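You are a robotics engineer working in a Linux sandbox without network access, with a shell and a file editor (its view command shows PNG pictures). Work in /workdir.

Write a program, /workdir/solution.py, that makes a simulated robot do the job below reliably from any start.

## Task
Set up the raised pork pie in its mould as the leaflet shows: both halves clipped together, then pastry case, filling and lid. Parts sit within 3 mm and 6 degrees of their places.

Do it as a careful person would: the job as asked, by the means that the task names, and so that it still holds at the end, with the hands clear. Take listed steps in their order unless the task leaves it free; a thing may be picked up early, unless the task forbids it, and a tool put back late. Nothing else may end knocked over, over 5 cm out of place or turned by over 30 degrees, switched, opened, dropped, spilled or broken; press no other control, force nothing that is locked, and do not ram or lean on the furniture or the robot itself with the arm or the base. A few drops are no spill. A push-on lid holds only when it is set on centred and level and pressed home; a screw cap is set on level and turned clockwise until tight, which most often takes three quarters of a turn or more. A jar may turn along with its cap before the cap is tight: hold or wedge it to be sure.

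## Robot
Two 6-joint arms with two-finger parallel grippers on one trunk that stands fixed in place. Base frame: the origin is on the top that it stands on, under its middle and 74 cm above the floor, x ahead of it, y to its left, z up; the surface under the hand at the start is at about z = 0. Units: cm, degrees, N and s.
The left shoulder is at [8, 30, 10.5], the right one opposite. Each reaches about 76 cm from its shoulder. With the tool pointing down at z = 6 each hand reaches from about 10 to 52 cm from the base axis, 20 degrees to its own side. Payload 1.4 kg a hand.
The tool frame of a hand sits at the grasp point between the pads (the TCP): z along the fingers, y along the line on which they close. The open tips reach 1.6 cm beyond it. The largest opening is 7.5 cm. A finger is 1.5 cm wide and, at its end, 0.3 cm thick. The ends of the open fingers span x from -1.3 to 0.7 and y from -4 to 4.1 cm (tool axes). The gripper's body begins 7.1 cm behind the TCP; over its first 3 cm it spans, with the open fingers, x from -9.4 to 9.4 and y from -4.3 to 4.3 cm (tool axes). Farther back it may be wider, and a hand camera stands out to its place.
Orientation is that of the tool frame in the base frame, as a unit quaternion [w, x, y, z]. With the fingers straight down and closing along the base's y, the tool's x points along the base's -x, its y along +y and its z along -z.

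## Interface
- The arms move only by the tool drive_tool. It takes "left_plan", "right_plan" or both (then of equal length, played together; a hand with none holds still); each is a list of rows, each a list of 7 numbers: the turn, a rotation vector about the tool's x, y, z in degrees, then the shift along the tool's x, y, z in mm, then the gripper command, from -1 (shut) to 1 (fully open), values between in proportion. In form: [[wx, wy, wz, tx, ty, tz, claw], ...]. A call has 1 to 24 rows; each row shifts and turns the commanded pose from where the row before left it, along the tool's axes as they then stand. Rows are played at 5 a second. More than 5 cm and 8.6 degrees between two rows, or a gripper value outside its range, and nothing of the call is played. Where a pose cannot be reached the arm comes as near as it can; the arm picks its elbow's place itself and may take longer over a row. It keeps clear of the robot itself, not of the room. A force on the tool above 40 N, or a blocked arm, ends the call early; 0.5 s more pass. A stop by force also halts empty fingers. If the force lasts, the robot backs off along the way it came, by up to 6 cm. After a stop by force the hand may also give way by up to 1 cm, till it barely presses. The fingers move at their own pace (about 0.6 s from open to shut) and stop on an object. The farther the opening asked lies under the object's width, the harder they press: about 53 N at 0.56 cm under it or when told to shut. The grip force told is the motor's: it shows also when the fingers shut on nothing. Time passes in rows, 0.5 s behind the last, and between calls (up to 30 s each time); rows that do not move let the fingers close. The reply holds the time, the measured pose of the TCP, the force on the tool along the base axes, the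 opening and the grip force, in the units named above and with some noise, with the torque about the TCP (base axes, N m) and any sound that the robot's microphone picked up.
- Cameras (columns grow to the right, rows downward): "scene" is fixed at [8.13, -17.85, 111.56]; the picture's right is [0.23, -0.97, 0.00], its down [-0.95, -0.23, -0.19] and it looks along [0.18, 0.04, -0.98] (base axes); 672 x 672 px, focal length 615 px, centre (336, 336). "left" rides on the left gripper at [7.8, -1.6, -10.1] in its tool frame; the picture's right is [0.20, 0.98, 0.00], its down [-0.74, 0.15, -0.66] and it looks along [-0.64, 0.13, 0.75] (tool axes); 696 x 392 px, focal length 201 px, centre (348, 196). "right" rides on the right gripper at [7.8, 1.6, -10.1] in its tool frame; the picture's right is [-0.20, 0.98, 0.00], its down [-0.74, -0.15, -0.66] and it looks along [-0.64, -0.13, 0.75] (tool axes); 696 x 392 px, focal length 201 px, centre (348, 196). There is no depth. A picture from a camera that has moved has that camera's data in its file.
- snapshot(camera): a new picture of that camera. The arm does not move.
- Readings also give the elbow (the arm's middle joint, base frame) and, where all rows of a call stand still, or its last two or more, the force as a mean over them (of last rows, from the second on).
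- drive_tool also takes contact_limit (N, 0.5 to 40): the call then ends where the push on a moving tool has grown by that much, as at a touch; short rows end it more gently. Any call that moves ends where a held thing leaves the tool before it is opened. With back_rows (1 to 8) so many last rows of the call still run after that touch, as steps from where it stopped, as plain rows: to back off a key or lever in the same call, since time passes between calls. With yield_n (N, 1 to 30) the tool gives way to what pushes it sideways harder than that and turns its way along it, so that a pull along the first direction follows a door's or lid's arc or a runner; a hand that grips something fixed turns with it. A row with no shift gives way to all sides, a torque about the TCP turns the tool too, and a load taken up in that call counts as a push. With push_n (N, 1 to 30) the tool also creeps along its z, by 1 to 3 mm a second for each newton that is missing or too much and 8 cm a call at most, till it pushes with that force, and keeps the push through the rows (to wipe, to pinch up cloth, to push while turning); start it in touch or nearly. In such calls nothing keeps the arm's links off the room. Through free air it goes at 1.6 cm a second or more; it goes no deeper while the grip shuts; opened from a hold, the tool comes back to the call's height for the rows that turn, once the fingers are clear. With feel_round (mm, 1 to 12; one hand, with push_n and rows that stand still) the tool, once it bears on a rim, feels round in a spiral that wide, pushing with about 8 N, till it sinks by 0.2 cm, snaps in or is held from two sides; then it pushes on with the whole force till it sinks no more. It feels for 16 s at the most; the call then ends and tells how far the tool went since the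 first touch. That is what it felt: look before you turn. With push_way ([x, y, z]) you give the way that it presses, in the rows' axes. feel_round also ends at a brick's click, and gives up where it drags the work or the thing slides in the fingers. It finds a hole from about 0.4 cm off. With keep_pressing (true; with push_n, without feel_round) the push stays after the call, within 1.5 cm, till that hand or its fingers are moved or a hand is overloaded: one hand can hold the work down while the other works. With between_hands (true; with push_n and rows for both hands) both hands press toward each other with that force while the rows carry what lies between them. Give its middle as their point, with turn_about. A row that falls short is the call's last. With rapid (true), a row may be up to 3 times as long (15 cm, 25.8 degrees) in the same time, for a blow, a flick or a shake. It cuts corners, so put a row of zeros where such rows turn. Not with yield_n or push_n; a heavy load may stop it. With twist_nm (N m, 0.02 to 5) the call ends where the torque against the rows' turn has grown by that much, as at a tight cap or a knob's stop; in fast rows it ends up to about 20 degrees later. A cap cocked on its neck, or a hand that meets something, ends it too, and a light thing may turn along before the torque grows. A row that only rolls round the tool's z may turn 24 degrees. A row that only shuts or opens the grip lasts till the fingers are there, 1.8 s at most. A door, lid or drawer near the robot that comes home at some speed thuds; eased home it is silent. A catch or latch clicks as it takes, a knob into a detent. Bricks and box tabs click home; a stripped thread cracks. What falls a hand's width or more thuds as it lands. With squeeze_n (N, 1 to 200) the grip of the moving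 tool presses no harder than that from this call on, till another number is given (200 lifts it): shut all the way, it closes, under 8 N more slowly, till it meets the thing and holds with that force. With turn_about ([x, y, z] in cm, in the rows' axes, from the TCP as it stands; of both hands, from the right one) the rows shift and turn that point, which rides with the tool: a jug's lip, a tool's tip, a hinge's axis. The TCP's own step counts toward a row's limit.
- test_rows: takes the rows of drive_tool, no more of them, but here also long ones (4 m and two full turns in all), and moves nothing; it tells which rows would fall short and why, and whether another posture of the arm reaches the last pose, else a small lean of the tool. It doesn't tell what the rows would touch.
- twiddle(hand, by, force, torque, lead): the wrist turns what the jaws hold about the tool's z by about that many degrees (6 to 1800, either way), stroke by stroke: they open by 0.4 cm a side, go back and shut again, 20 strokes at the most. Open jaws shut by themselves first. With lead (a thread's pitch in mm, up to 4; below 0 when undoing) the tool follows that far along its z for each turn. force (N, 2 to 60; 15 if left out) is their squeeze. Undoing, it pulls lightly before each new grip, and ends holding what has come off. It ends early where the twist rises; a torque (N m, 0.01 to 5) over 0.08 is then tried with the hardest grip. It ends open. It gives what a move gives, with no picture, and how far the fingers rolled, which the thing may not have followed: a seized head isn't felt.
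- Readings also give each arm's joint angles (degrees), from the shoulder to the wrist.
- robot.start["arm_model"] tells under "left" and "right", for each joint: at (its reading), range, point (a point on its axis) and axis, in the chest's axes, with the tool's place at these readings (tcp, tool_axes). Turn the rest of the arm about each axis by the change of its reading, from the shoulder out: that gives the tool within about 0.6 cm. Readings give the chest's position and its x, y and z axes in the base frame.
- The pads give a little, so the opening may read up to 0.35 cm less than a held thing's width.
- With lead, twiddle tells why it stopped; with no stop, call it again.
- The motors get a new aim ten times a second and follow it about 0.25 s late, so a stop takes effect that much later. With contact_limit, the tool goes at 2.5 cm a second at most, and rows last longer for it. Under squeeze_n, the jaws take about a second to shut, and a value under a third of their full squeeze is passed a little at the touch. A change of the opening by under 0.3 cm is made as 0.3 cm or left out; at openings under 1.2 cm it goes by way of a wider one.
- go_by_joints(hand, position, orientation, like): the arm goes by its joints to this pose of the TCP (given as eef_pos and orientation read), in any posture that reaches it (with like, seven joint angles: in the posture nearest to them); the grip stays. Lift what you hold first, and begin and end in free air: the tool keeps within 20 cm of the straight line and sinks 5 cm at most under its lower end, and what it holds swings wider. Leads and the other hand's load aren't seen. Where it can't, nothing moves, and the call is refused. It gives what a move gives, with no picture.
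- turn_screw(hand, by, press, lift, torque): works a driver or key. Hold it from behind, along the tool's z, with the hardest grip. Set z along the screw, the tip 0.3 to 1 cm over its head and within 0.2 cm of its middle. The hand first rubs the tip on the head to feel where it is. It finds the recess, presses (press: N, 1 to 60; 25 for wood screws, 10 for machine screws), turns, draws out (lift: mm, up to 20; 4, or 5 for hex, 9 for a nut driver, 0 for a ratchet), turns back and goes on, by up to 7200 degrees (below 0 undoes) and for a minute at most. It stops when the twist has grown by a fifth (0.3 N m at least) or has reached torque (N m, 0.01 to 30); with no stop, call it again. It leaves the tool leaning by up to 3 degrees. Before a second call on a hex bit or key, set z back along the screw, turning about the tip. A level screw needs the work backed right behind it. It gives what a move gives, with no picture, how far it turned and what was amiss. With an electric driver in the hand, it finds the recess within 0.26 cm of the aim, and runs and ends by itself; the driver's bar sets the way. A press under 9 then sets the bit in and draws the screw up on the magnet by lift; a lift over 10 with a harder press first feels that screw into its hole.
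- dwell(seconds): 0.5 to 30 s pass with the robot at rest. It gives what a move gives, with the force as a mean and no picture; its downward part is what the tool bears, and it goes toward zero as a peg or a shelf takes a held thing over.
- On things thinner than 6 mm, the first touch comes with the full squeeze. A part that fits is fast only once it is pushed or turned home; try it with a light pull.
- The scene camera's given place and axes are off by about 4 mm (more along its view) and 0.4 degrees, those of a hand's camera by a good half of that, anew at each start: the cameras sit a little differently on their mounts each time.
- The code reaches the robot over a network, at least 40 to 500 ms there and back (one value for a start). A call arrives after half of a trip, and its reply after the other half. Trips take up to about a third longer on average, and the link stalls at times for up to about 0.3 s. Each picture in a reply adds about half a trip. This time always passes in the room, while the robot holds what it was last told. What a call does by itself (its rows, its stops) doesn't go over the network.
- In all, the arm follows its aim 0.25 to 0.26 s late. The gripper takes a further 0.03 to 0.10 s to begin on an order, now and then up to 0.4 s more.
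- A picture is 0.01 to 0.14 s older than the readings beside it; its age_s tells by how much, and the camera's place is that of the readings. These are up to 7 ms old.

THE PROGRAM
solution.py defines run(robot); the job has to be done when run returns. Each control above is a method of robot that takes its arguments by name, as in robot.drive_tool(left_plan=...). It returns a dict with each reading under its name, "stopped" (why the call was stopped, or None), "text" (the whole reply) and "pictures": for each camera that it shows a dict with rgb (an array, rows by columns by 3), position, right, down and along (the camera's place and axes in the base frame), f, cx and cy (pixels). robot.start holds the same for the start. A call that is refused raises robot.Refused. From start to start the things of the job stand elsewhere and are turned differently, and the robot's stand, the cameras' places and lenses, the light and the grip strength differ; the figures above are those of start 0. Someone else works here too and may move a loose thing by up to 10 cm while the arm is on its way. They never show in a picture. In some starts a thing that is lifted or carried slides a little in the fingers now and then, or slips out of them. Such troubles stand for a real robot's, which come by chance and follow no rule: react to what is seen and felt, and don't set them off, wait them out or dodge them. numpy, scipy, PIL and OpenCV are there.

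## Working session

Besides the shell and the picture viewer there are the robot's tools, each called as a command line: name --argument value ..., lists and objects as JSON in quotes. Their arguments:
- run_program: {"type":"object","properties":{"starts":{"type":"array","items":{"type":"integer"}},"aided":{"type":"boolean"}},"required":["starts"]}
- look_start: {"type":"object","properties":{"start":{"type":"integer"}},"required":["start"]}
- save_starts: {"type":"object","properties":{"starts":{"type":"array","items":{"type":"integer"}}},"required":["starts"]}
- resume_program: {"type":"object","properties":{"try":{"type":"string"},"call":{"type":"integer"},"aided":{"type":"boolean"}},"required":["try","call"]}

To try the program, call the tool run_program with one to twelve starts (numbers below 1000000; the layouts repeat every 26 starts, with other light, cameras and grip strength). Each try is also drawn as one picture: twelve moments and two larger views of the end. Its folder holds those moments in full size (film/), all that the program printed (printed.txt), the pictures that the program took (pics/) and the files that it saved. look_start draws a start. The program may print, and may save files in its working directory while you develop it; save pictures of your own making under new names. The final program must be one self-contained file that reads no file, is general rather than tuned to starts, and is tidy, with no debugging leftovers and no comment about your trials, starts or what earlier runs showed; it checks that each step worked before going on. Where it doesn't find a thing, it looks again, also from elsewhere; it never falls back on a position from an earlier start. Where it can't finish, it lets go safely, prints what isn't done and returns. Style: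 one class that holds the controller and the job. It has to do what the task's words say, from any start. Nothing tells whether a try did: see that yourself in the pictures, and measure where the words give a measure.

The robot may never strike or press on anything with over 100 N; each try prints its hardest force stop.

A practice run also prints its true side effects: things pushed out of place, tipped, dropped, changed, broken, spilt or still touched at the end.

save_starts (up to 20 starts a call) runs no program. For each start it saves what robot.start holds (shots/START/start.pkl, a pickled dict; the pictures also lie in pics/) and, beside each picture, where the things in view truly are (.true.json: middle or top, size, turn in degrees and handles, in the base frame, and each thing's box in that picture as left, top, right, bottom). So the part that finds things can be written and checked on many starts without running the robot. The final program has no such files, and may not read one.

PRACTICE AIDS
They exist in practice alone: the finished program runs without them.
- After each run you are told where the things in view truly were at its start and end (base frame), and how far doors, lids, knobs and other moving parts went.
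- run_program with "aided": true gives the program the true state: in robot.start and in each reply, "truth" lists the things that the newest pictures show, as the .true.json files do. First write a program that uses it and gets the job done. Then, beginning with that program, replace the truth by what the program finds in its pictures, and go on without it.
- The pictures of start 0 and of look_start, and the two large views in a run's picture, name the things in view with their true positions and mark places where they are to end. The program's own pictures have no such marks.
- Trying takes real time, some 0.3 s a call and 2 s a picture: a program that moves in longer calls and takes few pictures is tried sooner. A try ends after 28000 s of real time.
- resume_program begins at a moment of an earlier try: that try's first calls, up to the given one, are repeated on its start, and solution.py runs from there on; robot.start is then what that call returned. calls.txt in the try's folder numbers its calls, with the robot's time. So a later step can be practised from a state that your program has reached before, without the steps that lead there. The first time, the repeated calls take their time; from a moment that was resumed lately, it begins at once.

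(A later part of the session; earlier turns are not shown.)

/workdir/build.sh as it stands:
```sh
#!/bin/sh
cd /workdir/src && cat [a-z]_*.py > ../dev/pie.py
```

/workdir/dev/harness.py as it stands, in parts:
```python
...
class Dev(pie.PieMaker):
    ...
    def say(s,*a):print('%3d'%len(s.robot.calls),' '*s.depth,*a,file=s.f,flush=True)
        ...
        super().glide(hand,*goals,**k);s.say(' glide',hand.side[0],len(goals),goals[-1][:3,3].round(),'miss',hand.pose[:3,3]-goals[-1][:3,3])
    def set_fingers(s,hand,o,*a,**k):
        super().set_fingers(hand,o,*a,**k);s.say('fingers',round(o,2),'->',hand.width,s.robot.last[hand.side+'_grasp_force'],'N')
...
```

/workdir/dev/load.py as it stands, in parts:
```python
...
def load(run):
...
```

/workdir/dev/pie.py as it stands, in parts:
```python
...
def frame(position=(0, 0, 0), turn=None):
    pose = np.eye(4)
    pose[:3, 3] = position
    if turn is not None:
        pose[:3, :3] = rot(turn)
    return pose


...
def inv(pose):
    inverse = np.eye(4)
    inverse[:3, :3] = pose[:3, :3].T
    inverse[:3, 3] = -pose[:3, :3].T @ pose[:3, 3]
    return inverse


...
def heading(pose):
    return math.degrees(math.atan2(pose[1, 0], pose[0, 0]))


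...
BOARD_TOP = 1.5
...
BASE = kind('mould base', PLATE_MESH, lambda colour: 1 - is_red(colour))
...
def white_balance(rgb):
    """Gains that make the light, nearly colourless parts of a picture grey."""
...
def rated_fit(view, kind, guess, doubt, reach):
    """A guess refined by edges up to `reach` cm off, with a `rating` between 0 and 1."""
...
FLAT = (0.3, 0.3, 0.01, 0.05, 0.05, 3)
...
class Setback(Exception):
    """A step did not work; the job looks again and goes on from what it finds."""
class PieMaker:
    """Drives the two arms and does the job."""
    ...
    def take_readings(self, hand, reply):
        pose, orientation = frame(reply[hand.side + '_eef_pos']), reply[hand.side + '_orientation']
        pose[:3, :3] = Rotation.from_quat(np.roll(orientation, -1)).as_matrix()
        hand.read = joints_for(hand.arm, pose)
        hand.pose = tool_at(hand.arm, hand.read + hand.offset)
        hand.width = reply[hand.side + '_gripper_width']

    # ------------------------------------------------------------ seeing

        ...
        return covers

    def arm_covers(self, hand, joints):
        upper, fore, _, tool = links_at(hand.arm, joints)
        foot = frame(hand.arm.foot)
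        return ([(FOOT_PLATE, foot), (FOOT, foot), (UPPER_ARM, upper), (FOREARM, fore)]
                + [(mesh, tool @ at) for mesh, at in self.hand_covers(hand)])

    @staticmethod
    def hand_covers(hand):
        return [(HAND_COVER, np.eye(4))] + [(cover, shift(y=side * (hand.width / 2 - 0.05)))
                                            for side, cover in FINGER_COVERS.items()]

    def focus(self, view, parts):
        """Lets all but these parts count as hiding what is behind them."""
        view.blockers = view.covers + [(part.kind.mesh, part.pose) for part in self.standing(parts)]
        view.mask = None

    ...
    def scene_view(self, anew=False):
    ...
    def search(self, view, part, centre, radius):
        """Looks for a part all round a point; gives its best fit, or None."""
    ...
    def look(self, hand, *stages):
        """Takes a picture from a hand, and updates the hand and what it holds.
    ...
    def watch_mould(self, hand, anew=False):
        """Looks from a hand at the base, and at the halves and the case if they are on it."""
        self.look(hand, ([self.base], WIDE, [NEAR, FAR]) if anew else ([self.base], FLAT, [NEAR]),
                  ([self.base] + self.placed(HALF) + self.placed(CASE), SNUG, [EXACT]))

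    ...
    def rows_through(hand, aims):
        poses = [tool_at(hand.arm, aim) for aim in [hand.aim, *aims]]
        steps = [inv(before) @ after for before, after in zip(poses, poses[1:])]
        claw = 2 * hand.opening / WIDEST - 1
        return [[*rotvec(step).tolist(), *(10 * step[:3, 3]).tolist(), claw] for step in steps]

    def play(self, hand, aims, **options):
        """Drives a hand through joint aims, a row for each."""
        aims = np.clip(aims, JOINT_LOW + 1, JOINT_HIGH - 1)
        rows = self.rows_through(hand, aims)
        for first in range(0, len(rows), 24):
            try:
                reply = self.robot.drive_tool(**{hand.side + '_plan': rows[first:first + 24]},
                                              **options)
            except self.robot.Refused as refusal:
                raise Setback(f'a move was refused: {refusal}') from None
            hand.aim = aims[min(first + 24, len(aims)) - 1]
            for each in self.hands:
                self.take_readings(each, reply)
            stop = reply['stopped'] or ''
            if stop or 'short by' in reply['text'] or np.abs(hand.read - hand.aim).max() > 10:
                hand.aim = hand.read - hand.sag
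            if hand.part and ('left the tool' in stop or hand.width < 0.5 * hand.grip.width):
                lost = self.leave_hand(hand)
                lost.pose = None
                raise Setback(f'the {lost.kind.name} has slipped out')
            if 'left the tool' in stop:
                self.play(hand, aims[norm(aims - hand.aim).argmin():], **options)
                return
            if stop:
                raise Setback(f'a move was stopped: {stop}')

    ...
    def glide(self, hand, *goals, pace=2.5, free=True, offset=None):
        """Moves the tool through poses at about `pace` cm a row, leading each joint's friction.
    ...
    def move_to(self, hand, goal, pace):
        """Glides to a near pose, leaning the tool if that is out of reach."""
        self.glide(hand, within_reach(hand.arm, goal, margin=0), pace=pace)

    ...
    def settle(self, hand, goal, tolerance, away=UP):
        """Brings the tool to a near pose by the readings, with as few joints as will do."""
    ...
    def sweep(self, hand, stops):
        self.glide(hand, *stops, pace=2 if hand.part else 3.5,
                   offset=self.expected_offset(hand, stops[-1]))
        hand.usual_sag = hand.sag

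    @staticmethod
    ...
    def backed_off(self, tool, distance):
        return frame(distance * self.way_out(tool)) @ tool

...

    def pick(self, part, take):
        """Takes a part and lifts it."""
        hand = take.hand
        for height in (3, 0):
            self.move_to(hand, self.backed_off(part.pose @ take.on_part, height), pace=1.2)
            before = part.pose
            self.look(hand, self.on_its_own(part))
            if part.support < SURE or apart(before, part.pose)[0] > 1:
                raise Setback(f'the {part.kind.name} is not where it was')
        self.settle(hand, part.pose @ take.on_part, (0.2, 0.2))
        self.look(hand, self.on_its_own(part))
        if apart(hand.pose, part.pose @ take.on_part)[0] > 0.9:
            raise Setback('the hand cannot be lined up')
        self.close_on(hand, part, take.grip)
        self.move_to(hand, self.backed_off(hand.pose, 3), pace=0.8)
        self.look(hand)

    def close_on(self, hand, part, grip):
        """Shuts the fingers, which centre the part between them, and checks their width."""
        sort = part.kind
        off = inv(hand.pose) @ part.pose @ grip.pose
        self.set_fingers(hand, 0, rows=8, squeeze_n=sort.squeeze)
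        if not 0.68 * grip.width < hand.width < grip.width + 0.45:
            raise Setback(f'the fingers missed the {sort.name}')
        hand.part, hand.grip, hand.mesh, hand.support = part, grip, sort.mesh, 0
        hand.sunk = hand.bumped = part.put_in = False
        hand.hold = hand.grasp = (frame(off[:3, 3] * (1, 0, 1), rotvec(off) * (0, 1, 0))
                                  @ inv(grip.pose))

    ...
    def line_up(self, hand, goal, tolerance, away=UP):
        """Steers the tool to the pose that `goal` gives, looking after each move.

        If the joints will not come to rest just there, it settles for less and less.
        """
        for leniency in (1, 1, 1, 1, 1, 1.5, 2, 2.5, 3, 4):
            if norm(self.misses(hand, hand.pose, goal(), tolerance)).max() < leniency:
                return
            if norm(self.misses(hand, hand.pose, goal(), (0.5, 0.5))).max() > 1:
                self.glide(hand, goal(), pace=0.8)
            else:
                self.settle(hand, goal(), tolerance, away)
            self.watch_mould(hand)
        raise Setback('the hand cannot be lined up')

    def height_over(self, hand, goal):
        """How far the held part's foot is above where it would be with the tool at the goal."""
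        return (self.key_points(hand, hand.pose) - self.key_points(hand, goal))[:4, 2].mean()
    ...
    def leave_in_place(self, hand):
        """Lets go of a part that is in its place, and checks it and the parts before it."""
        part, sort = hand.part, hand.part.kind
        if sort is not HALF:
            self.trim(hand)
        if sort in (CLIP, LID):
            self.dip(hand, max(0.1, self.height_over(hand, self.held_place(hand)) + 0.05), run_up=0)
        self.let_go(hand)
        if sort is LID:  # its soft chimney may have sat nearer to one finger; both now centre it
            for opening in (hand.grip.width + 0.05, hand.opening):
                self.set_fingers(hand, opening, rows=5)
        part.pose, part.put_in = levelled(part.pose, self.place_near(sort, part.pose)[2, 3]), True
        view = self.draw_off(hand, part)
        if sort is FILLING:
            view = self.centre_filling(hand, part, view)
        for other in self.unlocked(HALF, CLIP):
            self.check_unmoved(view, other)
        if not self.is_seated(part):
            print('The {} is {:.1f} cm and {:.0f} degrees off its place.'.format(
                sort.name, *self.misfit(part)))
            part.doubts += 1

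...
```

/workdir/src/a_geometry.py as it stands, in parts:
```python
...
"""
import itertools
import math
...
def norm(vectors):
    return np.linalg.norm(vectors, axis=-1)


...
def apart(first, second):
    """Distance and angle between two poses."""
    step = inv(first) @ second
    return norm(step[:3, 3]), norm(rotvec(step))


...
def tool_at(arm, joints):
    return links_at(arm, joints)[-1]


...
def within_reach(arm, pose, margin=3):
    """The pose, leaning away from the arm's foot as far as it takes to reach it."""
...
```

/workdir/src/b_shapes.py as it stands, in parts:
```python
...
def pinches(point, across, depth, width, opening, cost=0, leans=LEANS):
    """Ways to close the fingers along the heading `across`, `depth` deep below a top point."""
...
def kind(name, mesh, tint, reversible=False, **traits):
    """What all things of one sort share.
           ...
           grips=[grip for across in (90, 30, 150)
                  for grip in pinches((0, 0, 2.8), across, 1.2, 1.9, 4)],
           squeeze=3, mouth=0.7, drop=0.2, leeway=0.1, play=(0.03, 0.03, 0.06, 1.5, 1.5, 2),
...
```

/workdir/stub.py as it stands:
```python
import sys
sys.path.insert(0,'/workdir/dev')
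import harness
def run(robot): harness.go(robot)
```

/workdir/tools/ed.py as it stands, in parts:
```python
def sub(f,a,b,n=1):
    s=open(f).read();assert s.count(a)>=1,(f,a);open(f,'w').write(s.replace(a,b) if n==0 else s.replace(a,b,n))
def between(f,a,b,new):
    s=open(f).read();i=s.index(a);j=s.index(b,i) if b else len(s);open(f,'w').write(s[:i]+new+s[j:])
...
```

run_program --starts '[245,246]' --aided true

```text
start 245: the program ran to its end; ended at 121 s after 43 calls; force stops 0; side effects: none; picture: runs/095_start245/film.png
truly, at the start (base frame, cm): mould half middle [27.2, -3.0, 4.1], turned -90.0 degrees; mould half middle [42.9, -18.6, 4.1], turned 95.0 degrees; mould clip middle [19.5, -9.0, 4.3], turned -90.0 degrees; mould clip middle [19.5, -35.0, 4.3], turned -90.0 degrees; pastry case middle [38.2, -38.2, 4.3], turned 165.0 degrees; pork filling middle [15.7, -42.1, 3.6], turned 149.0 degrees; pastry lid middle [28.5, -42.0, 3.7], turned -90.0 degrees; mould base middle [29.0, -22.0, 1.9], turned -90.0 degrees; red prep board middle [29.0, -22.0, 1.8], turned -90.0 degrees
truly, at the end (base frame, cm): mould half middle [27.2, -3.0, 4.1], turned -90.0 degrees; mould half middle [42.9, -18.6, 4.1], turned 95.0 degrees; mould clip middle [19.5, -9.0, 4.3], turned -90.0 degrees; mould clip middle [19.5, -35.0, 4.3], turned -90.0 degrees; pastry case middle [38.2, -38.2, 4.3], turned 165.0 degrees; pork filling middle [15.7, -42.1, 3.6], turned 149.0 degrees; pastry lid middle [28.5, -42.0, 3.7], turned -90.0 degrees
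right dt 0.9 before [ 0.06 -0.11 -0.11 -0.03  0.05  0.01] after [ 0.02 -0.17 -0.09 -0.1   0.1  -0.04] None []
drifted [-1.67 -2.54  3.67 -2.1   0.78 -1.52] [ 0.   -0.64  0.49 -0.62  0.    0.  ]
right dt 0.8 before [-0.78  1.61 -1.76 -1.41 -0.85 -0.83] after [-0.17  0.75 -0.41 -0.59 -0.18 -0.48] None []
synced [-0.23 -0.42  0.51 -0.58 -0.06  0.17] [ 0.   -0.12  0.16 -0.28  0.    0.  ]
right dt 0.8 before [-0.23 -0.42  0.51 -0.58 -0.06  0.17] after [-0.22 -0.4   0.49 -0.57 -0.06  0.17] None []
far [-0.12 -0.63  0.18 -3.48 -0.04  0.12] [ 0.   -0.3  -0.02 -0.28  0.    0.  ]
right dt 0.8 before [-0.12 -0.63  0.18 -3.48 -0.04  0.12] after [-0.13 -0.74  0.37 -3.56 -0.04  0.11] None []
left dt 0.8 before [-0.06 -0.05 -0.05 -0.14 -0.07 -0.04] after [-0.06 -0.05 -0.05 -0.14 -0.07 -0.04] None []
drifted [ 1.87  1.09  1.25 -1.8  -0.86  1.83] [ 0.    0.72  0.65 -0.73  0.    0.  ]
left dt 0.9 before [-1.02  1.86 -1.74 -1.31 -0.86 -0.98] after [-0.16  0.5  -0.13 -0.72 -0.26 -0.38] None []
synced [ 0.09 -0.25  0.28 -0.27  0.13  0.28] [ 0.   -0.    0.01 -0.07  0.    0.  ]
left dt 0.9 before [ 0.09 -0.25  0.28 -0.27  0.13  0.28] after [ 0.15 -0.33  0.36 -0.38  0.15  0.34] None []
far [ 0.1  -0.38  0.04 -0.1   0.05 -0.1 ] [ 0.   -0.09 -0.17 -0.07  0.    0.  ]
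left dt 0.8 before [ 0.1  -0.38  0.04 -0.1   0.05 -0.1 ] after [ 0.1  -0.4   0.08 -0.13  0.05 -0.1 ] None []

start 246: the program ran to its end; ended at 120 s after 42 calls; force stops 0; side effects: none; picture: runs/095_start246/film.png
truly, at the start (base frame, cm): mould half middle [30.2, 2.8, 4.1], turned 110.0 degrees; mould half middle [46.8, -2.6, 4.1], turned -94.0 degrees; mould clip middle [24.5, -9.0, 4.3], turned -90.0 degrees; mould clip middle [24.5, -35.0, 4.3], turned -90.0 degrees; pastry case middle [46.2, -31.3, 4.3], turned -60.0 degrees; pork filling middle [22.9, -27.6, 3.6], turned 38.0 degrees; pastry lid middle [33.5, -42.0, 3.7], turned -90.0 degrees; mould base middle [34.0, -22.0, 1.9], turned -90.0 degrees; red prep board middle [34.0, -22.0, 1.8], turned -90.0 degrees; pork pie leaflet middle [64.3, -24.7, 13.3], turned -85.0 degrees; pie box leaflet middle [38.0, 36.9, -22.7], turned 0.0 degrees
truly, at the end (base frame, cm): mould half middle [30.2, 2.8, 4.1], turned 110.0 degrees; mould half middle [46.8, -2.6, 4.1], turned -94.0 degrees; mould clip middle [24.5, -9.0, 4.3], turned -90.0 degrees; mould clip middle [24.5, -35.0, 4.3], turned -90.0 degrees; pastry case middle [46.2, -31.3, 4.3], turned -60.0 degrees; pork filling middle [22.9, -27.6, 3.6], turned 38.0 degrees; pastry lid middle [33.5, -42.0, 3.7], turned -90.0 degrees
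right dt 0.9 before [ 0.17 -0.26  0.2  -0.3   0.1   0.11] after [ 0.15 -0.24  0.16 -0.28  0.1   0.1 ] None []
drifted [-1.76 -2.4   3.61 -1.94  0.96 -1.73] [ 0.   -0.73  0.69 -0.81  0.    0.  ]
right dt 0.9 before [-0.93  1.68 -1.99 -1.15 -1.05 -0.98] after [-0.41  0.73 -0.34 -0.5  -0.54 -0.11] None []
synced [-0.2  -0.38  0.56 -0.66 -0.06 -0.05] [ 0.   -0.09  0.2  -0.34  0.    0.  ]
right dt 0.9 before [-0.2  -0.38  0.56 -0.66 -0.06 -0.05] after [-0.19 -0.36  0.51 -0.64 -0.06 -0.04] None []
far [-0.14 -0.67  0.45 -0.57 -0.09 -0.06] [ 0.   -0.32  0.18 -0.34  0.    0.  ]
right dt 0.9 before [-0.14 -0.67  0.45 -0.57 -0.09 -0.06] after [-0.14 -0.67  0.45 -0.57 -0.09 -0.06] None []
left dt 0.9 before [-0.08 -0.15 -0.01 -0.16 -0.15  0.1 ] after [-0.01 -0.13 -0.05 -0.14 -0.15  0.18] None []
drifted [ 1.77  1.15  1.24 -1.75 -0.99  1.48] [ 0.    0.59  0.73 -0.82  0.    0.  ]
left dt 0.9 before [-1.12  1.31 -1.24 -1.34 -1.11 -1.08] after [-0.36  1.09 -0.74 -0.28 -0.55 -0.58] None []
synced [ 0.16 -0.28  0.23 -0.16  0.36  0.13] [ 0.   -0.02 -0.03  0.01  0.    0.  ]
left dt 0.9 before [ 0.16 -0.28  0.23 -0.16  0.36  0.13] after [ 0.15 -0.29  0.22 -0.13  0.36  0.11] None []
far [ 0.08 -0.17 -0.62 -1.28  0.04 -0.02] [ 0.    0.05 -0.63  0.01  0.    0.  ]
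left dt 1.0 before [ 0.08 -0.17 -0.62 -1.28  0.04 -0.02] after [ 0.12 -0.03 -0.38 -1.42  0.03  0.02] None []
```

```bash
cd /workdir; python3 - <<'E'
import glob,re
import numpy as np
for f in sorted(glob.glob('runs/04[0-9]*/dev.log')+glob.glob('runs/0[5-7]*/dev.log')):
    L=open(f).read().split('\n');n=0;big=[]
    for i,l in enumerate(L):
        m=re.search(r'glide (\w) (\d) \[(.*?)\] miss \[(.*?)\]',l)
        if m:
            n+=1;v=np.array(m[4].split(),float)
            if np.linalg.norm(v[:2])>.6: big.append((int(l.split()[0]),m[1],m[2],v.round(1).tolist()))
    if len(big)>0:print(f[5:-8],n,len(big),str(big[:5]).replace(' ',''))
E
```

```text
040_start106 86 5 [(59,'r','1',[0.4,0.6,0.4]),(61,'r','1',[0.4,0.5,0.6]),(66,'r','1',[0.7,-1.0,-0.7]),(77,'r','3',[-0.6,0.1,-0.5]),(79,'r','1',[-0.6,0.3,-0.0])]
040_start111 120 9 [(270,'r','1',[1.4,0.1,1.7]),(272,'r','1',[1.5,-0.2,1.7]),(274,'r','1',[1.5,-0.2,1.7]),(276,'r','1',[1.5,-0.2,1.7]),(278,'r','1',[1.5,-0.2,1.7])]
040_start115 96 5 [(181,'l','3',[-0.8,0.7,-0.2]),(264,'r','3',[0.6,-0.6,-0.3]),(266,'r','1',[0.5,-0.5,-0.6]),(308,'r','2',[0.2,0.7,0.2]),(354,'r','2',[-0.0,0.7,0.0])]
040_start125 162 6 [(141,'r','3',[0.0,-0.6,0.0]),(320,'r','2',[0.1,-0.6,-0.5]),(349,'r','3',[-0.2,-0.6,-0.2]),(556,'r','3',[-0.0,-0.8,-0.1]),(627,'r','2',[-0.2,-0.6,-0.0])]
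040_start129 99 10 [(40,'r','3',[-0.4,-0.5,0.1]),(108,'r','3',[-0.7,-0.2,0.1]),(157,'r','2',[-0.7,-0.6,0.2]),(160,'r','1',[0.6,-0.5,-0.0]),(196,'r','2',[-0.7,-0.3,0.2])]
042_start106 75 5 [(138,'r','3',[0.4,-0.4,0.3]),(256,'r','1',[0.5,-0.8,0.4]),(258,'r','3',[-0.6,0.6,0.6]),(265,'r','1',[-0.5,-0.3,3.1]),(271,'r','1',[0.5,-1.0,0.1])]
042_start111 88 1 [(335,'r','2',[0.6,0.2,-0.1])]
042_start125 157 10 [(209,'r','2',[-0.4,-0.5,-0.0]),(231,'r','3',[-0.4,-0.7,0.1]),(325,'l','3',[0.7,-0.1,-0.2]),(372,'l','3',[0.6,0.3,0.1]),(412,'r','2',[-0.3,-1.0,0.2])]
047_start107 90 1 [(207,'r','2',[-0.1,-0.6,0.4])]
047_start118 96 4 [(78,'r','1',[0.6,0.3,2.8]),(241,'r','3',[0.8,0.3,0.2]),(269,'r','3',[0.8,0.1,0.0]),(331,'r','2',[0.7,0.1,0.1])]
048_start131 79 4 [(17,'l','1',[0.6,-0.1,-0.3]),(47,'l','4',[-0.1,0.9,-0.1]),(87,'l','2',[-0.2,1.1,-0.1]),(191,'l','3',[0.1,1.1,-0.1])]
048_start147 119 12 [(23,'l','1',[-0.6,0.6,-2.9]),(25,'l','1',[-0.4,0.4,-2.0]),(27,'l','1',[-0.5,0.5,-2.4]),(29,'l','1',[-0.5,0.4,-1.9]),(31,'l','1',[-0.5,0.4,-2.1])]
048_start148 114 21 [(51,'r','3',[0.2,-1.0,-0.0]),(71,'r','3',[0.0,-1.0,-0.2]),(149,'r','3',[0.2,-0.9,0.0]),(155,'r','2',[0.1,-0.9,0.4]),(179,'r','3',[0.1,-0.8,-0.3])]
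048_start149 185 8 [(215,'r','3',[0.7,-0.0,0.5]),(398,'r','3',[-0.1,-0.6,0.7]),(416,'r','2',[0.1,-0.6,0.9]),(466,'r','3',[-0.5,-0.6,-0.9]),(513,'r','3',[-0.6,-0.6,-0.9])]
048_start150 102 5 [(130,'r','3',[0.4,-0.4,0.2]),(165,'r','3',[0.5,-0.5,0.1]),(203,'r','3',[0.3,-0.6,0.3]),(240,'r','3',[0.2,-0.7,0.3]),(347,'r','2',[0.5,-0.4,0.4])]
048_start151 125 10 [(126,'l','3',[0.2,0.6,0.7]),(174,'l','3',[0.2,0.6,1.0]),(207,'r','3',[0.2,-0.7,0.2]),(238,'r','3',[0.2,-0.9,0.4]),(328,'r','2',[0.3,-0.9,0.3])]
048_start153 98 1 [(101,'l','3',[-0.0,0.6,0.1])]
050_start156 126 1 [(271,'r','1',[0.6,0.1,-0.3])]
050_start159 93 7 [(195,'r','3',[0.5,-0.5,-0.1]),(215,'r','2',[0.2,-0.6,-0.1]),(234,'r','2',[0.5,-0.5,-0.1]),(287,'r','3',[0.2,-0.6,0.0]),(295,'r','2',[0.4,-0.6,0.3])]
050_start160 163 17 [(112,'r','1',[-2.7,-0.8,-0.7]),(115,'r','3',[39.3,15.2,-0.4]),(118,'r','2',[-24.0,0.7,0.6]),(123,'r','3',[-1.0,-0.1,0.0]),(126,'r','3',[-0.9,-0.6,0.2])]
050_start163 105 8 [(181,'r','3',[-0.4,-0.4,-0.6]),(248,'r','2',[-0.1,-0.8,0.5]),(252,'r','2',[-0.4,-0.5,-0.5]),(288,'r','3',[-0.2,-0.8,0.8]),(311,'r','3',[0.3,-0.9,0.4])]
050_start165 167 4 [(343,'r','3',[-0.7,0.4,-0.0]),(387,'l','1',[1.1,1.1,-0.3]),(390,'l','3',[0.5,1.1,-0.0]),(499,'l','2',[0.1,0.6,-0.0])]
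050_start167 99 2 [(167,'l','3',[0.3,0.6,-0.1]),(219,'r','3',[0.4,-0.4,-0.2])]
050_start171 161 11 [(79,'l','3',[-0.1,0.6,0.0]),(260,'r','2',[0.6,-0.2,0.1]),(282,'r','3',[0.4,-0.6,0.3]),(295,'r','2',[0.6,-0.2,0.3]),(297,'l','3',[0.6,0.4,0.1])]
050_start181 184 23 [(69,'r','3',[-0.3,-0.9,-0.1]),(94,'r','2',[-0.5,-0.7,-0.0]),(100,'r','2',[-0.5,-0.4,-0.1]),(118,'r','3',[-0.7,-0.7,0.1]),(124,'r','3',[-0.5,-0.6,0.0])]
052_start183 85 2 [(136,'l','3',[-0.5,1.0,-0.3]),(310,'r','2',[0.6,-0.4,-0.1])]
052_start184 83 2 [(234,'r','3',[0.7,0.0,0.2]),(304,'r','2',[0.7,0.0,0.3])]
052_start188 244 4 [(423,'l','3',[0.6,-0.0,-0.0]),(537,'l','3',[0.1,-0.6,0.7]),(549,'l','3',[0.6,-0.2,-0.1]),(853,'r','2',[0.3,-0.6,0.8])]
052_start197 98 5 [(91,'l','3',[-0.1,0.8,0.6]),(149,'l','3',[-0.2,0.9,0.6]),(190,'l','3',[0.0,0.7,0.5]),(342,'r','2',[0.3,-0.6,0.1]),(377,'r','2',[0.3,-0.5,0.2])]
052_start199 97 3 [(83,'l','3',[-0.0,0.8,1.2]),(120,'l','3',[0.0,0.9,1.4]),(191,'l','3',[0.1,1.0,1.2])]
052_start205 95 2 [(254,'r','3',[-0.5,-0.4,-0.7]),(264,'r','3',[-0.4,-0.6,-0.1])]
053_start188 105 1 [(259,'l','2',[-0.1,0.6,0.0])]
056_start208 82 4 [(213,'r','3',[-0.4,0.8,-0.6]),(215,'r','1',[-0.4,0.5,-0.2]),(223,'r','3',[-0.8,0.1,-0.1]),(289,'r','2',[-0.7,-0.1,0.0])]
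056_start211 159 1 [(338,'r','3',[0.6,0.1,-0.2])]
056_start219 79 1 [(201,'r','2',[0.6,0.5,0.2])]
056_start226 95 1 [(275,'r','3',[-0.6,0.0,-0.4])]
056_start228 80 5 [(139,'r','3',[0.4,-0.8,0.0]),(174,'r','2',[0.4,-0.8,0.0]),(191,'r','5',[-0.5,-0.4,-0.5]),(243,'r','2',[0.4,-0.9,-0.0]),(280,'r','2',[0.4,-0.8,0.2])]
057_start211 108 6 [(129,'r','3',[0.6,-0.4,0.0]),(256,'r','2',[0.7,-0.3,-0.1]),(264,'r','2',[0.7,-0.2,0.2]),(269,'r','1',[0.6,-0.2,0.0]),(363,'r','2',[0.6,0.0,-0.4])]
```

```bash
cd /workdir && cat dev/x_show.py; cp dev/x_show.py solution.py; tail -3 runs/061_start2021/calls.txt; cat runs/061_start2021/printed.txt; cat tools/calls.sh; tools/calls.sh 061_start2021 270 470
```

```text
def run(robot):
    r = robot.dwell(seconds=0.5)
    print(r['clock'], r['right_eef_pos'], r['right_orientation'], r['right_gripper_width'], r['right_joint angles'])
    for c in ('scene', 'right'):
        r = robot.snapshot(camera=c)
    print([(t['name'].split()[1], t['centre'], t['yaw'], t['tilt']) for t in r.get('truth', [])])
496 1298.5 s drive_tool
497 1303.3 s drive_tool
498 1303.6 s snapshot
Setback: the mould half has slipped out.
The mould clip is 0.3 cm and 2 degrees off its place.
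The pie is set up.
#!/bin/sh
# calls.sh RUN from to : call durations
awk -v a=${2:-0} -v b=${3:-9999} '{d=$2-p; p=$2} $1>=a && $1<=b {printf "%s:%s%.1f ", $1, substr($4,1,1), d; if($1%25==0)printf "[t=%d]\n",p}' /workdir/runs/$1/calls.txt | sed 's/:s0\.[0-9]/s/g'; echo
270s 271:d3.0 272:d3.0 273:d3.0 274s 275:d4.0 [t=764]
276:d3.2 277s 278:d6.0 279:d5.6 280:d3.2 281s 282:d4.0 283s 284:d2.4 285s 286:d3.3 287:d2.5 288s 289:d3.2 290s 291:d3.1 292:d2.8 293:d2.8 294s 295:d3.3 296:d2.8 297:d2.8 298s 299:d3.2 300:d3.1 [t=824]
301s 302:d3.4 303s 304:d3.4 305s 306:d3.6 307s 308:d3.1 309s 310:d3.1 311s 312:d2.9 313s 314:d1.8 315:d4.0 316s 317:d2.1 318:d5.7 319:d2.4 320s 321:d3.5 322s 323:d3.1 324:d1.6 325:d4.0 [t=874]
326s 327:d2.0 328:d5.6 329:d5.6 330:d1.8 331s 332:d2.8 333s 334:d2.6 335s 336:d2.2 337s 338:d3.0 339:d2.7 340:d3.1 341s 342:d3.2 343:d2.8 344:d2.8 345s 346:d3.1 347:d2.8 348:d3.0 349s 350:d7.4 [t=933]
351:d1.5 352:d3.8 353s 354:d7.2 355:d5.2 356s 357:d2.9 358s 359:d2.8 360s 361:d2.8 362s 363:d3.2 364:d2.9 365:d2.8 366s 367:d2.9 368s 369:d3.1 370:d2.8 371:d2.8 372s 373:d3.0 374:d2.8 375:d2.8 [t=991]
376s 377:d7.4 378:d4.0 379:d1.7 380:d3.8 381s 382:d1.9 383:d3.4 384s 385:d2.6 386s 387:d7.4 388:d4.6 389:d1.6 390:d3.8 391s 392:d2.0 393:d3.4 394s 395:d2.8 396s 397:d3.0 398:d2.9 399s 400:d7.4 [t=1057]
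401:d1.4 402:d2.8 403:d3.6 404:d4.4 405:d1.6 406:d3.8 407s 408:d8.4 409:d4.6 410s 411:d14.9 412:d4.6 413s 414:d5.6 415s 416:d3.4 417s 418:d3.3 419s 420:d2.8 421s 422:d3.1 423s 424:d3.1 425s [t=1131]
426:d2.9 427s 428:d2.7 429s 430:d2.9 431:d1.6 432:d3.5 433s 434:d8.7 435:d5.7 436s 437:d5.8 438:d4.1 439s 440:d5.0 441s 442:d3.7 443s 444s 445:d4.0 446:d3.4 447s 448:d6.1 449:d4.2 450s [t=1199]
451:d3.7 452s 453:d3.2 454:d2.8 455:d2.8 456s 457:d3.3 458:d2.8 459s 460:d3.2 461:d2.9 462:d2.8 463s 464:d3.3 465:d2.8 466:d2.9 467s 468:d3.3 469:d2.8 470:d2.7 
```

resume_program --try "061_start2021" --call 498 --aided true

```text
start 2021: the program ran to its end; ended at 1306 s after 3 calls; force stops 0; side effects: none; picture: runs/096_start2021/film.png
truly, at the start (base frame, cm): mould half middle [24.9, 26.3, 4.1], turned 157.0 degrees; mould half middle [44.9, 23.3, 4.1], turned -45.0 degrees; mould clip middle [24.5, 16.0, 4.3], turned -90.0 degrees; mould clip middle [24.5, -10.0, 4.3], turned -90.0 degrees; pastry case middle [44.3, -19.5, 4.3], turned -25.0 degrees; pork filling middle [32.0, -27.5, 2.9], turned 85.0 degrees; pastry lid middle [33.5, -17.0, 3.7], turned -90.0 degrees; mould base middle [34.0, 3.0, 1.9], turned -90.0 degrees; red prep board middle [34.0, 3.0, 1.8], turned -90.0 degrees; pork pie leaflet middle [63.0, -6.0, 13.3], turned -85.0 degrees
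truly, at the end (base frame, cm): mould half middle [32.3, 3.2, 4.4], turned 85.0 degrees; mould half middle [35.7, 2.8, 4.4], turned -95.0 degrees; mould clip middle [34.6, 9.4, 4.6], turned 85.0 degrees; mould clip middle [33.6, -3.1, 4.6], turned -94.0 degrees; pastry case middle [34.0, 3.1, 5.0], turned 85.0 degrees; pastry lid middle [33.9, 3.0, 8.6], turned -94.0 degrees
1305.1 [1.24, -56.41, 16.85] [-0.001, 0.76, 0.649, -0.031] 3.12 [-98.7, 7.1, 0.0, 86.8, 83.5, 92.4, 0.2]
[('half', [32.3, 3.2, 4.4], 85.0, 0), ('half', [35.7, 2.8, 4.4], -95.0, 0), ('clip', [34.6, 9.4, 4.6], 85.0, 0), ('clip', [33.6, -3.1, 4.6], -94.0, 0), ('case', [34.0, 3.1, 5.0], 85.0, 0), ('lid', [33.9, 3.0, 8.6], -94.0, 0)]
```

```bash
cd /workdir && ls runs/096_start2021/pics runs/096_start2021/film; cat tools/zoom.py | head -20; python3 - <<'E'
import json,glob,cv2,numpy as np
f=sorted(glob.glob('/workdir/runs/096_start2021/pics/*scene.png'))[-1]
im=cv2.imread(f);print(f,im.shape)
cv2.imwrite('/tmp/v.png',cv2.resize(im[150:500,50:450],None,fx=2.5,fy=2.5,interpolation=cv2.INTER_CUBIC))
E
```

```text
runs/096_start2021/film:
00_0s.png
01_90s.png
02_116s.png
03_181s.png
04_263s.png
05_329s.png
06_469s.png
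07_586s.png
08_818s.png
09_1118s.png
10_1243s.png
11_1306s.png

runs/096_start2021/pics:
549_scene.json
549_scene.png
551_scene.json
551_scene.png
552_right.json
552_right.png
import sys,numpy as np,cv2
from PIL import Image,ImageDraw
# out cols width gamma file:x0,y0,x1,y1 ...
out=sys.argv[1];cols=int(sys.argv[2]);W=int(sys.argv[3]);g=float(sys.argv[4]);cs=[]
for it in sys.argv[5:]:
    f,b=it.split(':');b=[int(x) for x in b.split(',')]
    im=Image.open(f).convert('RGB').crop(b);im=Image.fromarray((255*(np.asarray(im)/255.)**g).astype(np.uint8));s=W/im.width
    c=im.resize((W,int(im.height*s)),Image.BICUBIC);ImageDraw.Draw(c).text((5,5),f.split('/')[-1],fill=(255,255,0),font_size=16);cs.append(c)
H=max(c.height for c in cs);S=Image.new('RGB',(W*cols,H*((len(cs)+cols-1)//cols)))
for i,c in enumerate(cs): S.paste(c,((i%cols)*W,(i//cols)*H))
S.save(out)
/workdir/runs/096_start2021/pics/551_scene.png (672, 672, 3)
```

View /tmp/v.png

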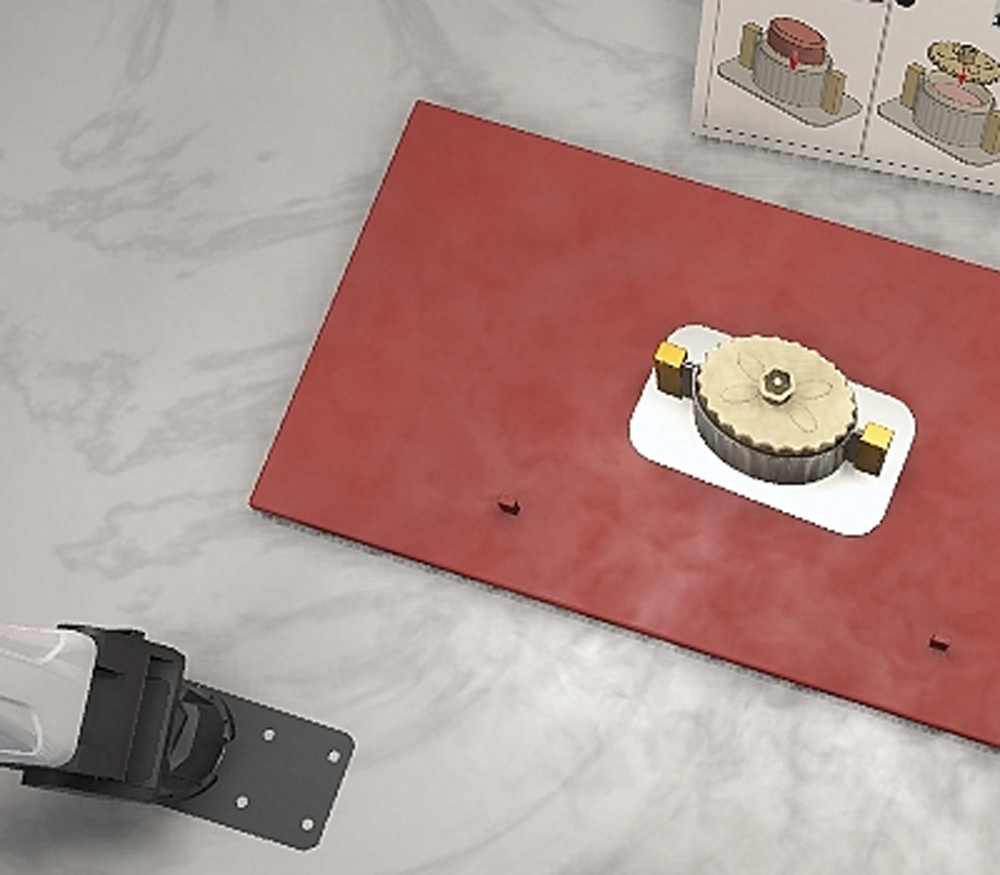

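```bash
cd /workdir/dev && cat > t_base.py <<'E'
"""base pose from the last scene picture of a run"""
import sys,glob,json,pickle
from PIL import Image
from pie import *
np.set_printoptions(precision=2,suppress=True)
class Fake:
    def __init__(s,st):s.start=st
st=pickle.load(open('/workdir/runs/071_start2013/calls.pkl','rb'))[0]
for run in sys.argv[1:]:
  for d in sorted(glob.glob(f'/workdir/runs/{run}*')):
    fs=sorted(glob.glob(d+'/pics/*scene.png'),key=lambda f:int(f.split('/')[-1].split('_')[0]))
    if not fs:continue
    f=fs[-1];j=json.load(open(f[:-3]+'json'));j['rgb']=np.array(Image.open(f).convert('RGB'))
    m=PieMaker(Fake(st));m.gains['scene']=white_balance(j['rgb']);m.robot.snapshot=lambda camera:{'pictures':{'scene':j}}
    m.robot_covers=lambda looking=None:[]
    v=m.scene_view(anew=True);m.focus(v,[m.base])
    fits=[rated_fit(v,BASE,m.board@frame((x,y,BOARD_TOP),(0,0,t)),FLAT,.4) for x in(-.6,0,.6) for y in(-.6,0,.6) for t in(-5,0,5)]
    b=max(fits,key=lambda f:f.support);b=rated_fit(v,BASE,b.pose,FLAT,.2)
    q=inv(m.board)@b.pose
    print(d[-9:],'base on board: robot dx %.2f dy %.2f turn %.1f support %.2f'%(q[1,3],-q[0,3],heading(q),b.support))
E
cat ../runs/096_start2021/pics/551_scene.json; python3 t_base.py 096
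```

```text
{"position": [2.88, -3.9, 99.04], "right": [0.3026, -0.9531, 0.0], "down": [-0.9119, -0.2895, -0.291], "along": [0.2774, 0.0881, -0.9567], "f": 690.9, "cx": 336.0, "cy": 336.0, "age_s": 0.037}start2021 base on board: robot dx -0.09 dy 0.07 turn -4.1 support 0.76
```

```bash
cd /workdir && cp -r src /tmp/src_ctx18a && cat tools/ed.py && PYTHONPATH=tools python3 - <<'E'
from ed import *
sub(E,'''        rows = self.rows_through(hand, aims)
        for first in range(0, len(rows), 24):
            try:
                reply = self.robot.drive_tool(**{hand.side + '_plan': rows[first:first + 24]},
                                              **options)
''','''        for first in range(0, len(aims), 24):
            rows = self.rows_through(hand, aims[first:first + 24])
            try:
                reply = self.robot.drive_tool(**{hand.side + '_plan': rows}, **options)
''')
sub(E,'''    @staticmethod
    def leave_hand(hand):''','''    def restate_aim(self, hand):
        """Gives a hand its aim outright: rows only add to the aim, and so would any error in it."""
        pose = tool_at(hand.arm, hand.aim)
        orientation = np.roll(Rotation.from_matrix(pose[:3, :3]).as_quat(), 1)
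        with contextlib.suppress(self.robot.Refused):
            self.take_readings(hand, self.robot.go_by_joints(
                hand=hand.side, position=pose[:3, 3].tolist(), orientation=orientation.tolist(),
                like=hand.posture))

    @staticmethod
    def leave_hand(hand):''')
sub(E,'''        hand.usual_sag = hand.sag
''','''        self.restate_aim(hand)
        hand.usual_sag = hand.sag
''')
sub(A,'import itertools','import contextlib\nimport itertools')
sub(D,'''        hand.width = reply[hand.side + '_gripper_width']
''','''        hand.width = reply[hand.side + '_gripper_width']
        hand.posture = reply[hand.side + '_joint angles']
''')
E
grep -n "line_up" src/*.py
```

```text
def sub(f,a,b,n=1):
    s=open(f).read();assert s.count(a)>=1,(f,a);open(f,'w').write(s.replace(a,b) if n==0 else s.replace(a,b,n))
def between(f,a,b,new):
    s=open(f).read();i=s.index(a);j=s.index(b,i) if b else len(s);open(f,'w').write(s[:i]+new+s[j:])
A,B,C,D,E,F,G=['/workdir/src/'+n+'.py' for n in 'a_geometry b_shapes c_vision d_see e_move f_plan g_job'.split()];H='/workdir/dev/harness.py'
src/g_job.py:68:    def line_up(self, hand, goal, tolerance, away=UP):
src/g_job.py:114:            self.line_up(hand, lambda: self.short_of(hand, tool(z=0.6), -gap * outward, WRIST),
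src/g_job.py:136:            self.line_up(hand, lambda: self.short_of(hand, tool(out + x, y, sort.mouth), -0.6 * UP,
src/g_job.py:201:        self.line_up(hand, above, (0.4, 0.5) if sort is HALF else (1, 1))
src/g_job.py:217:        self.line_up(hand, goal, (0.1, 0.25))
src/g_job.py:262:            self.line_up(hand, lambda: goal(turn, height), tolerance)
```

```bash
cd /workdir && PYTHONPATH=tools python3 - <<'E'
from ed import *
between(G,'    def pick(self','    def close_on','''    def pick(self, part, take):
        """Takes a part and lifts it. The fingers go down only when they will pass it."""
        hand, grip = take.hand, take.grip

        def goal(height=0):
            return within_reach(hand.arm, self.backed_off(part.pose @ take.on_part, height), 0)

        self.glide(hand, goal(3), pace=1.2)
        self.watch_part(hand, part)
        self.line_up(hand, lambda: goal(3), (max(0.15, (grip.opening - grip.width) / 7), 0.6),
                     part=part)
        self.glide(hand, goal(), pace=1.2)
        self.watch_part(hand, part)
        self.settle(hand, part.pose @ take.on_part, (0.2, 0.2))
        self.look(hand, self.on_its_own(part))
        if apart(hand.pose, part.pose @ take.on_part)[0] > 0.9:
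            raise Setback('the hand cannot be lined up')
        self.close_on(hand, part, grip)
        self.move_to(hand, self.backed_off(hand.pose, 3), pace=0.8)
        self.look(hand)

''')
sub(G,'''    def line_up(self, hand, goal, tolerance, away=UP):
        """Steers the tool to the pose that `goal` gives, looking after each move.
''','''    def line_up(self, hand, goal, tolerance, away=UP, part=None):
        """Steers the tool to the pose that `goal` gives, watching the part or else the mould.
''')
sub(G,'''                self.settle(hand, goal(), tolerance, away)
            self.watch_mould(hand)
''','''                self.settle(hand, goal(), tolerance, away)
            if part:
                self.watch_part(hand, part)
            else:
                self.watch_mould(hand)
''')
sub(D,'''    @staticmethod
    def on_its_own(part):''','''    def watch_part(self, hand, part):
        before = part.pose
        self.look(hand, self.on_its_own(part))
        if part.support < SURE or apart(before, part.pose)[0] > 1:
            raise Setback(f'the {part.kind.name} is not where it was')

    @staticmethod
    def on_its_own(part):''')
sub(G,'''        if sort is LID:  # its soft chimney may have sat nearer to one finger; both now centre it
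''','''        if sort is LID:  # its soft chimney may have sat nearer to one finger; both now centre it
            self.dip(hand, -0.2)
''')
sub(B,'pinches((0, 0, 2.8), across, 1.2, 1.9, 4)','pinches((0, 0, 2.8), across, 1.05, 1.9, 4)')
sub(H,'''    def set_fingers(s,hand''','''    def restate_aim(s,hand):
        r=hand.read;n=len(s.robot.calls);super().restate_aim(hand)
        if len(s.robot.calls)==n:s.say('!! SYNC refused')
        elif np.abs(hand.read-r).max()>.35 or s.robot.last['stopped']:s.say('!! SYNC',hand.read-r,s.robot.last['stopped'])
        if hand.part:s.say(' grip',hand.width,s.robot.last[hand.side+'_grasp_force'],'sag',hand.sag)
    def set_fingers(s,hand''')
E
grep -n "lid" runs/056_start2{08,12,13}/dev.log | grep -A0 SEATED | cut -c1-260; tail -32 runs/056_start212/dev.log | cut -c1-170
```

```text
runs/056_start208/dev.log:308:287  SEATED lid True s0.56 0.10 0.1 [0.08 -0.06 5.60|0.0 -0.0 0.1] TRUE hal(-0.1 -0.15 0.0 0/0) hal(0 -0.05 0.0 0/0) cli(-0.05 -0.1 0.0 0/0) cli(0.05 0 0.0 1/0) cas(0.1 -0.1 0.0 0/0) fil(0.1 -0.2 0.1 0/0) lid(0.1 0 0.1 0/0)
--
runs/056_start212/dev.log:384:350  SEATED lid True s0.52 0.11 0.7 [-0.10 0.05 5.60|0.0 0.0 -0.7] TRUE hal(-0.1 -0.05 0.0 0/0) hal(0 -0.15 0.0 0/0) cli(-0.05 -0.1 0.0 0/0) cli(-0.05 -0.1 0.0 0/0) cas(-0.1 0 0.0 0/0) fil(-0.1 0 0.1 0/0) lid(-0.1 0.1 0.1 -1/0)
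--
runs/056_start213/dev.log:322:301  SEATED lid True s0.57 0.15 0.8 [-0.10 0.11 5.60|0.0 -0.0 -0.8] TRUE hal(0 -0.05 0.0 0/0) hal(0 -0.15 0.0 0/0) cli(0.15 0 0.0 0/0) cli(-0.05 -0.2 0.0 -1/0) cas(-0.1 0 0.0 0/0) fil(-0.1 0 0.1 0/0) lid(-0.1 0.1 0.1 -1/0)
325   glide r 1 [ 34. -32.  11.] miss [0.09 0.03 0.11]
326  look r fix 0.04 brd 0.90 held 0.50 at [-0.04 0.09 7.01|1.3 -0.1 0.2] e(-0.0 0.1 0.0 1 1/2) Fz-0.5 base 0.86/0.6[0.13 0.08 0.0] base 0.86/0.6[0.13 0.08 0.0] half 0.29
327   nudge J3 0.17(-0.09) J4 0.00(-0.23) J5 0.17(+0.24)
328   nudge J3 0.30(+0.04)
329   nudge J1 0.00(+0.20) J5 -0.20(+0.17) J6 0.37(+0.19)
330  look r fix 0.03 brd 0.90 held 0.50 at [-0.05 0.02 6.85|1.3 -0.5 -0.2] e(-0.0 0.2 0.0 1 1/2) Fz-1.3 base 0.87/0.6[0.12 0.08 0.1] base 0.87/0.6[0.12 0.08 0.1] half 0.3
331   nudge J2 2.45(-0.05)
332  look r fix 0.05 brd 0.90 held 0.40 at [-0.06 -0.10 5.76|-0.8 -0.4 -0.2] e(-0.1 0.2 0.1 1 1/1) Fz-0.1 base 0.81/0.7[0.10 0.07 0.1] base 0.81/0.7[0.10 0.07 0.1] half 0
333   glide r 1 [ 34. -32.  10.] miss [-0.01  0.13  0.02]
334  look r fix 0.04 brd 0.91 held 0.43 at [-0.18 -0.07 5.78|-0.5 -0.2 0.3] e(-0.1 0.1 -0.0 0 1/0) Fz-0.3 base 0.80/0.7[0.13 0.07 0.1] base 0.80/0.7[0.13 0.07 0.1] half 0
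335   nudge J4 -0.15(+0.22) J5 0.56(-0.20) J6 0.27(+0.03)
336  look r fix 0.05 brd 0.91 held 0.43 at [-0.14 -0.07 5.80|-0.7 -0.6 -0.1] e(-0.1 0.2 -0.0 -0 1/0) Fz0.2 base 0.80/0.7[0.10 0.08 0.1] base 0.80/0.7[0.10 0.08 0.1] half 
337   nudge J4 -0.18(+0.20) J5 0.35(-0.26) J6 -0.17(-0.20)
338  look r fix 0.03 brd 0.91 held 0.42 at [-0.04 -0.09 5.80|-0.8 -1.2 -0.2] e(-0.1 0.1 0.0 -0 1/1) Fz-0.3 base 0.83/0.7[0.10 0.08 0.1] base 0.83/0.7[0.10 0.08 0.1] half 
339   nudge J4 -0.22(+0.11) J5 0.05(+0.08) J6 -0.26(+0.11)
340  look r fix 0.03 brd 0.90 held 0.39 at [-0.01 -0.10 5.80|-1.0 -1.3 -0.3] e(-0.1 0.1 -0.0 -0 2/1) Fz0.3 base 0.83/0.6[0.10 0.08 0.1] base 0.83/0.6[0.10 0.08 0.1] half 
341   nudge J1 0.00(-0.17) J4 -0.23(+0.06) J5 -0.05(-0.09) J6 -0.27(-0.26)
342  look r fix 0.05 brd 0.91 held 0.42 at [-0.06 -0.07 5.77|-1.0 0.1 1.1] e(-0.0 0.2 -0.0 1 1/1) Fz-0.2 base 0.83/0.6[0.12 0.08 0.0] base 0.83/0.6[0.12 0.08 0.0] half 0.
343   nudge J4 -0.07(+0.14) J5 0.36(-0.20) J6 1.05(-0.31)
344  look r fix 0.04 brd 0.90 held 0.41 at [-0.07 -0.05 5.77|-0.8 0.0 0.8] e(-0.0 0.2 -0.0 1 1/1) Fz-0.4 base 0.83/0.6[0.09 0.08 0.1] base 0.83/0.6[0.09 0.08 0.1] half 0.
345   nudge J2 0.48(-0.30)
346  fingers 3.1 -> 3.12 0.1 N
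347  fingers 1.95 -> 1.92 0.4 N
348  fingers 3.1 -> 3.12 0.1 N
349   glide r 1 [ 34. -32.  14.] miss [0.09 0.04 0.13]
350  look r fix 0.17 brd 0.90 base 0.88/0.6[0.10 0.08 0.1] e(0.1 -0.0 -0.2 0 0/0)
350  inspect lid 0.62 [0.00 0.13 7.05|0.0 -0.0 -0.7] e(-0.1 -0.0 -0.1 0 0/0)
350   unmoved clip s0.64 [6.12 -0.12 0.30|-0.0 -0.0 0.0]
350   unmoved clip s0.66 [-6.19 -0.13 0.30|0.1 -0.0 179.9]
350  SEATED lid True s0.52 0.11 0.7 [-0.10 0.05 5.60|0.0 0.0 -0.7] TRUE hal(-0.1 -0.05 0.0 0/0) hal(0 -0.15 0.0 0/0) cli(-0.05 -0.1 0.0 0/0) cli(-0.05 -0.1 0.0 0/0) cas(-
352   glide r 2 [  1. -57.  17.] miss [0.16 0.29 0.05]
353  stock
```

```bash
cd /workdir && ./build.sh && echo '{"max":30}' > dev/inject.json && cp stub.py solution.py && python3 -c "
import sys;sys.path.insert(0,'dev');import harness" && awk 'length>100' dev/pie.py; df -h /workdir | tail -1
```

```text
/dev/vda        252G  4.5G   77G   6% /
```

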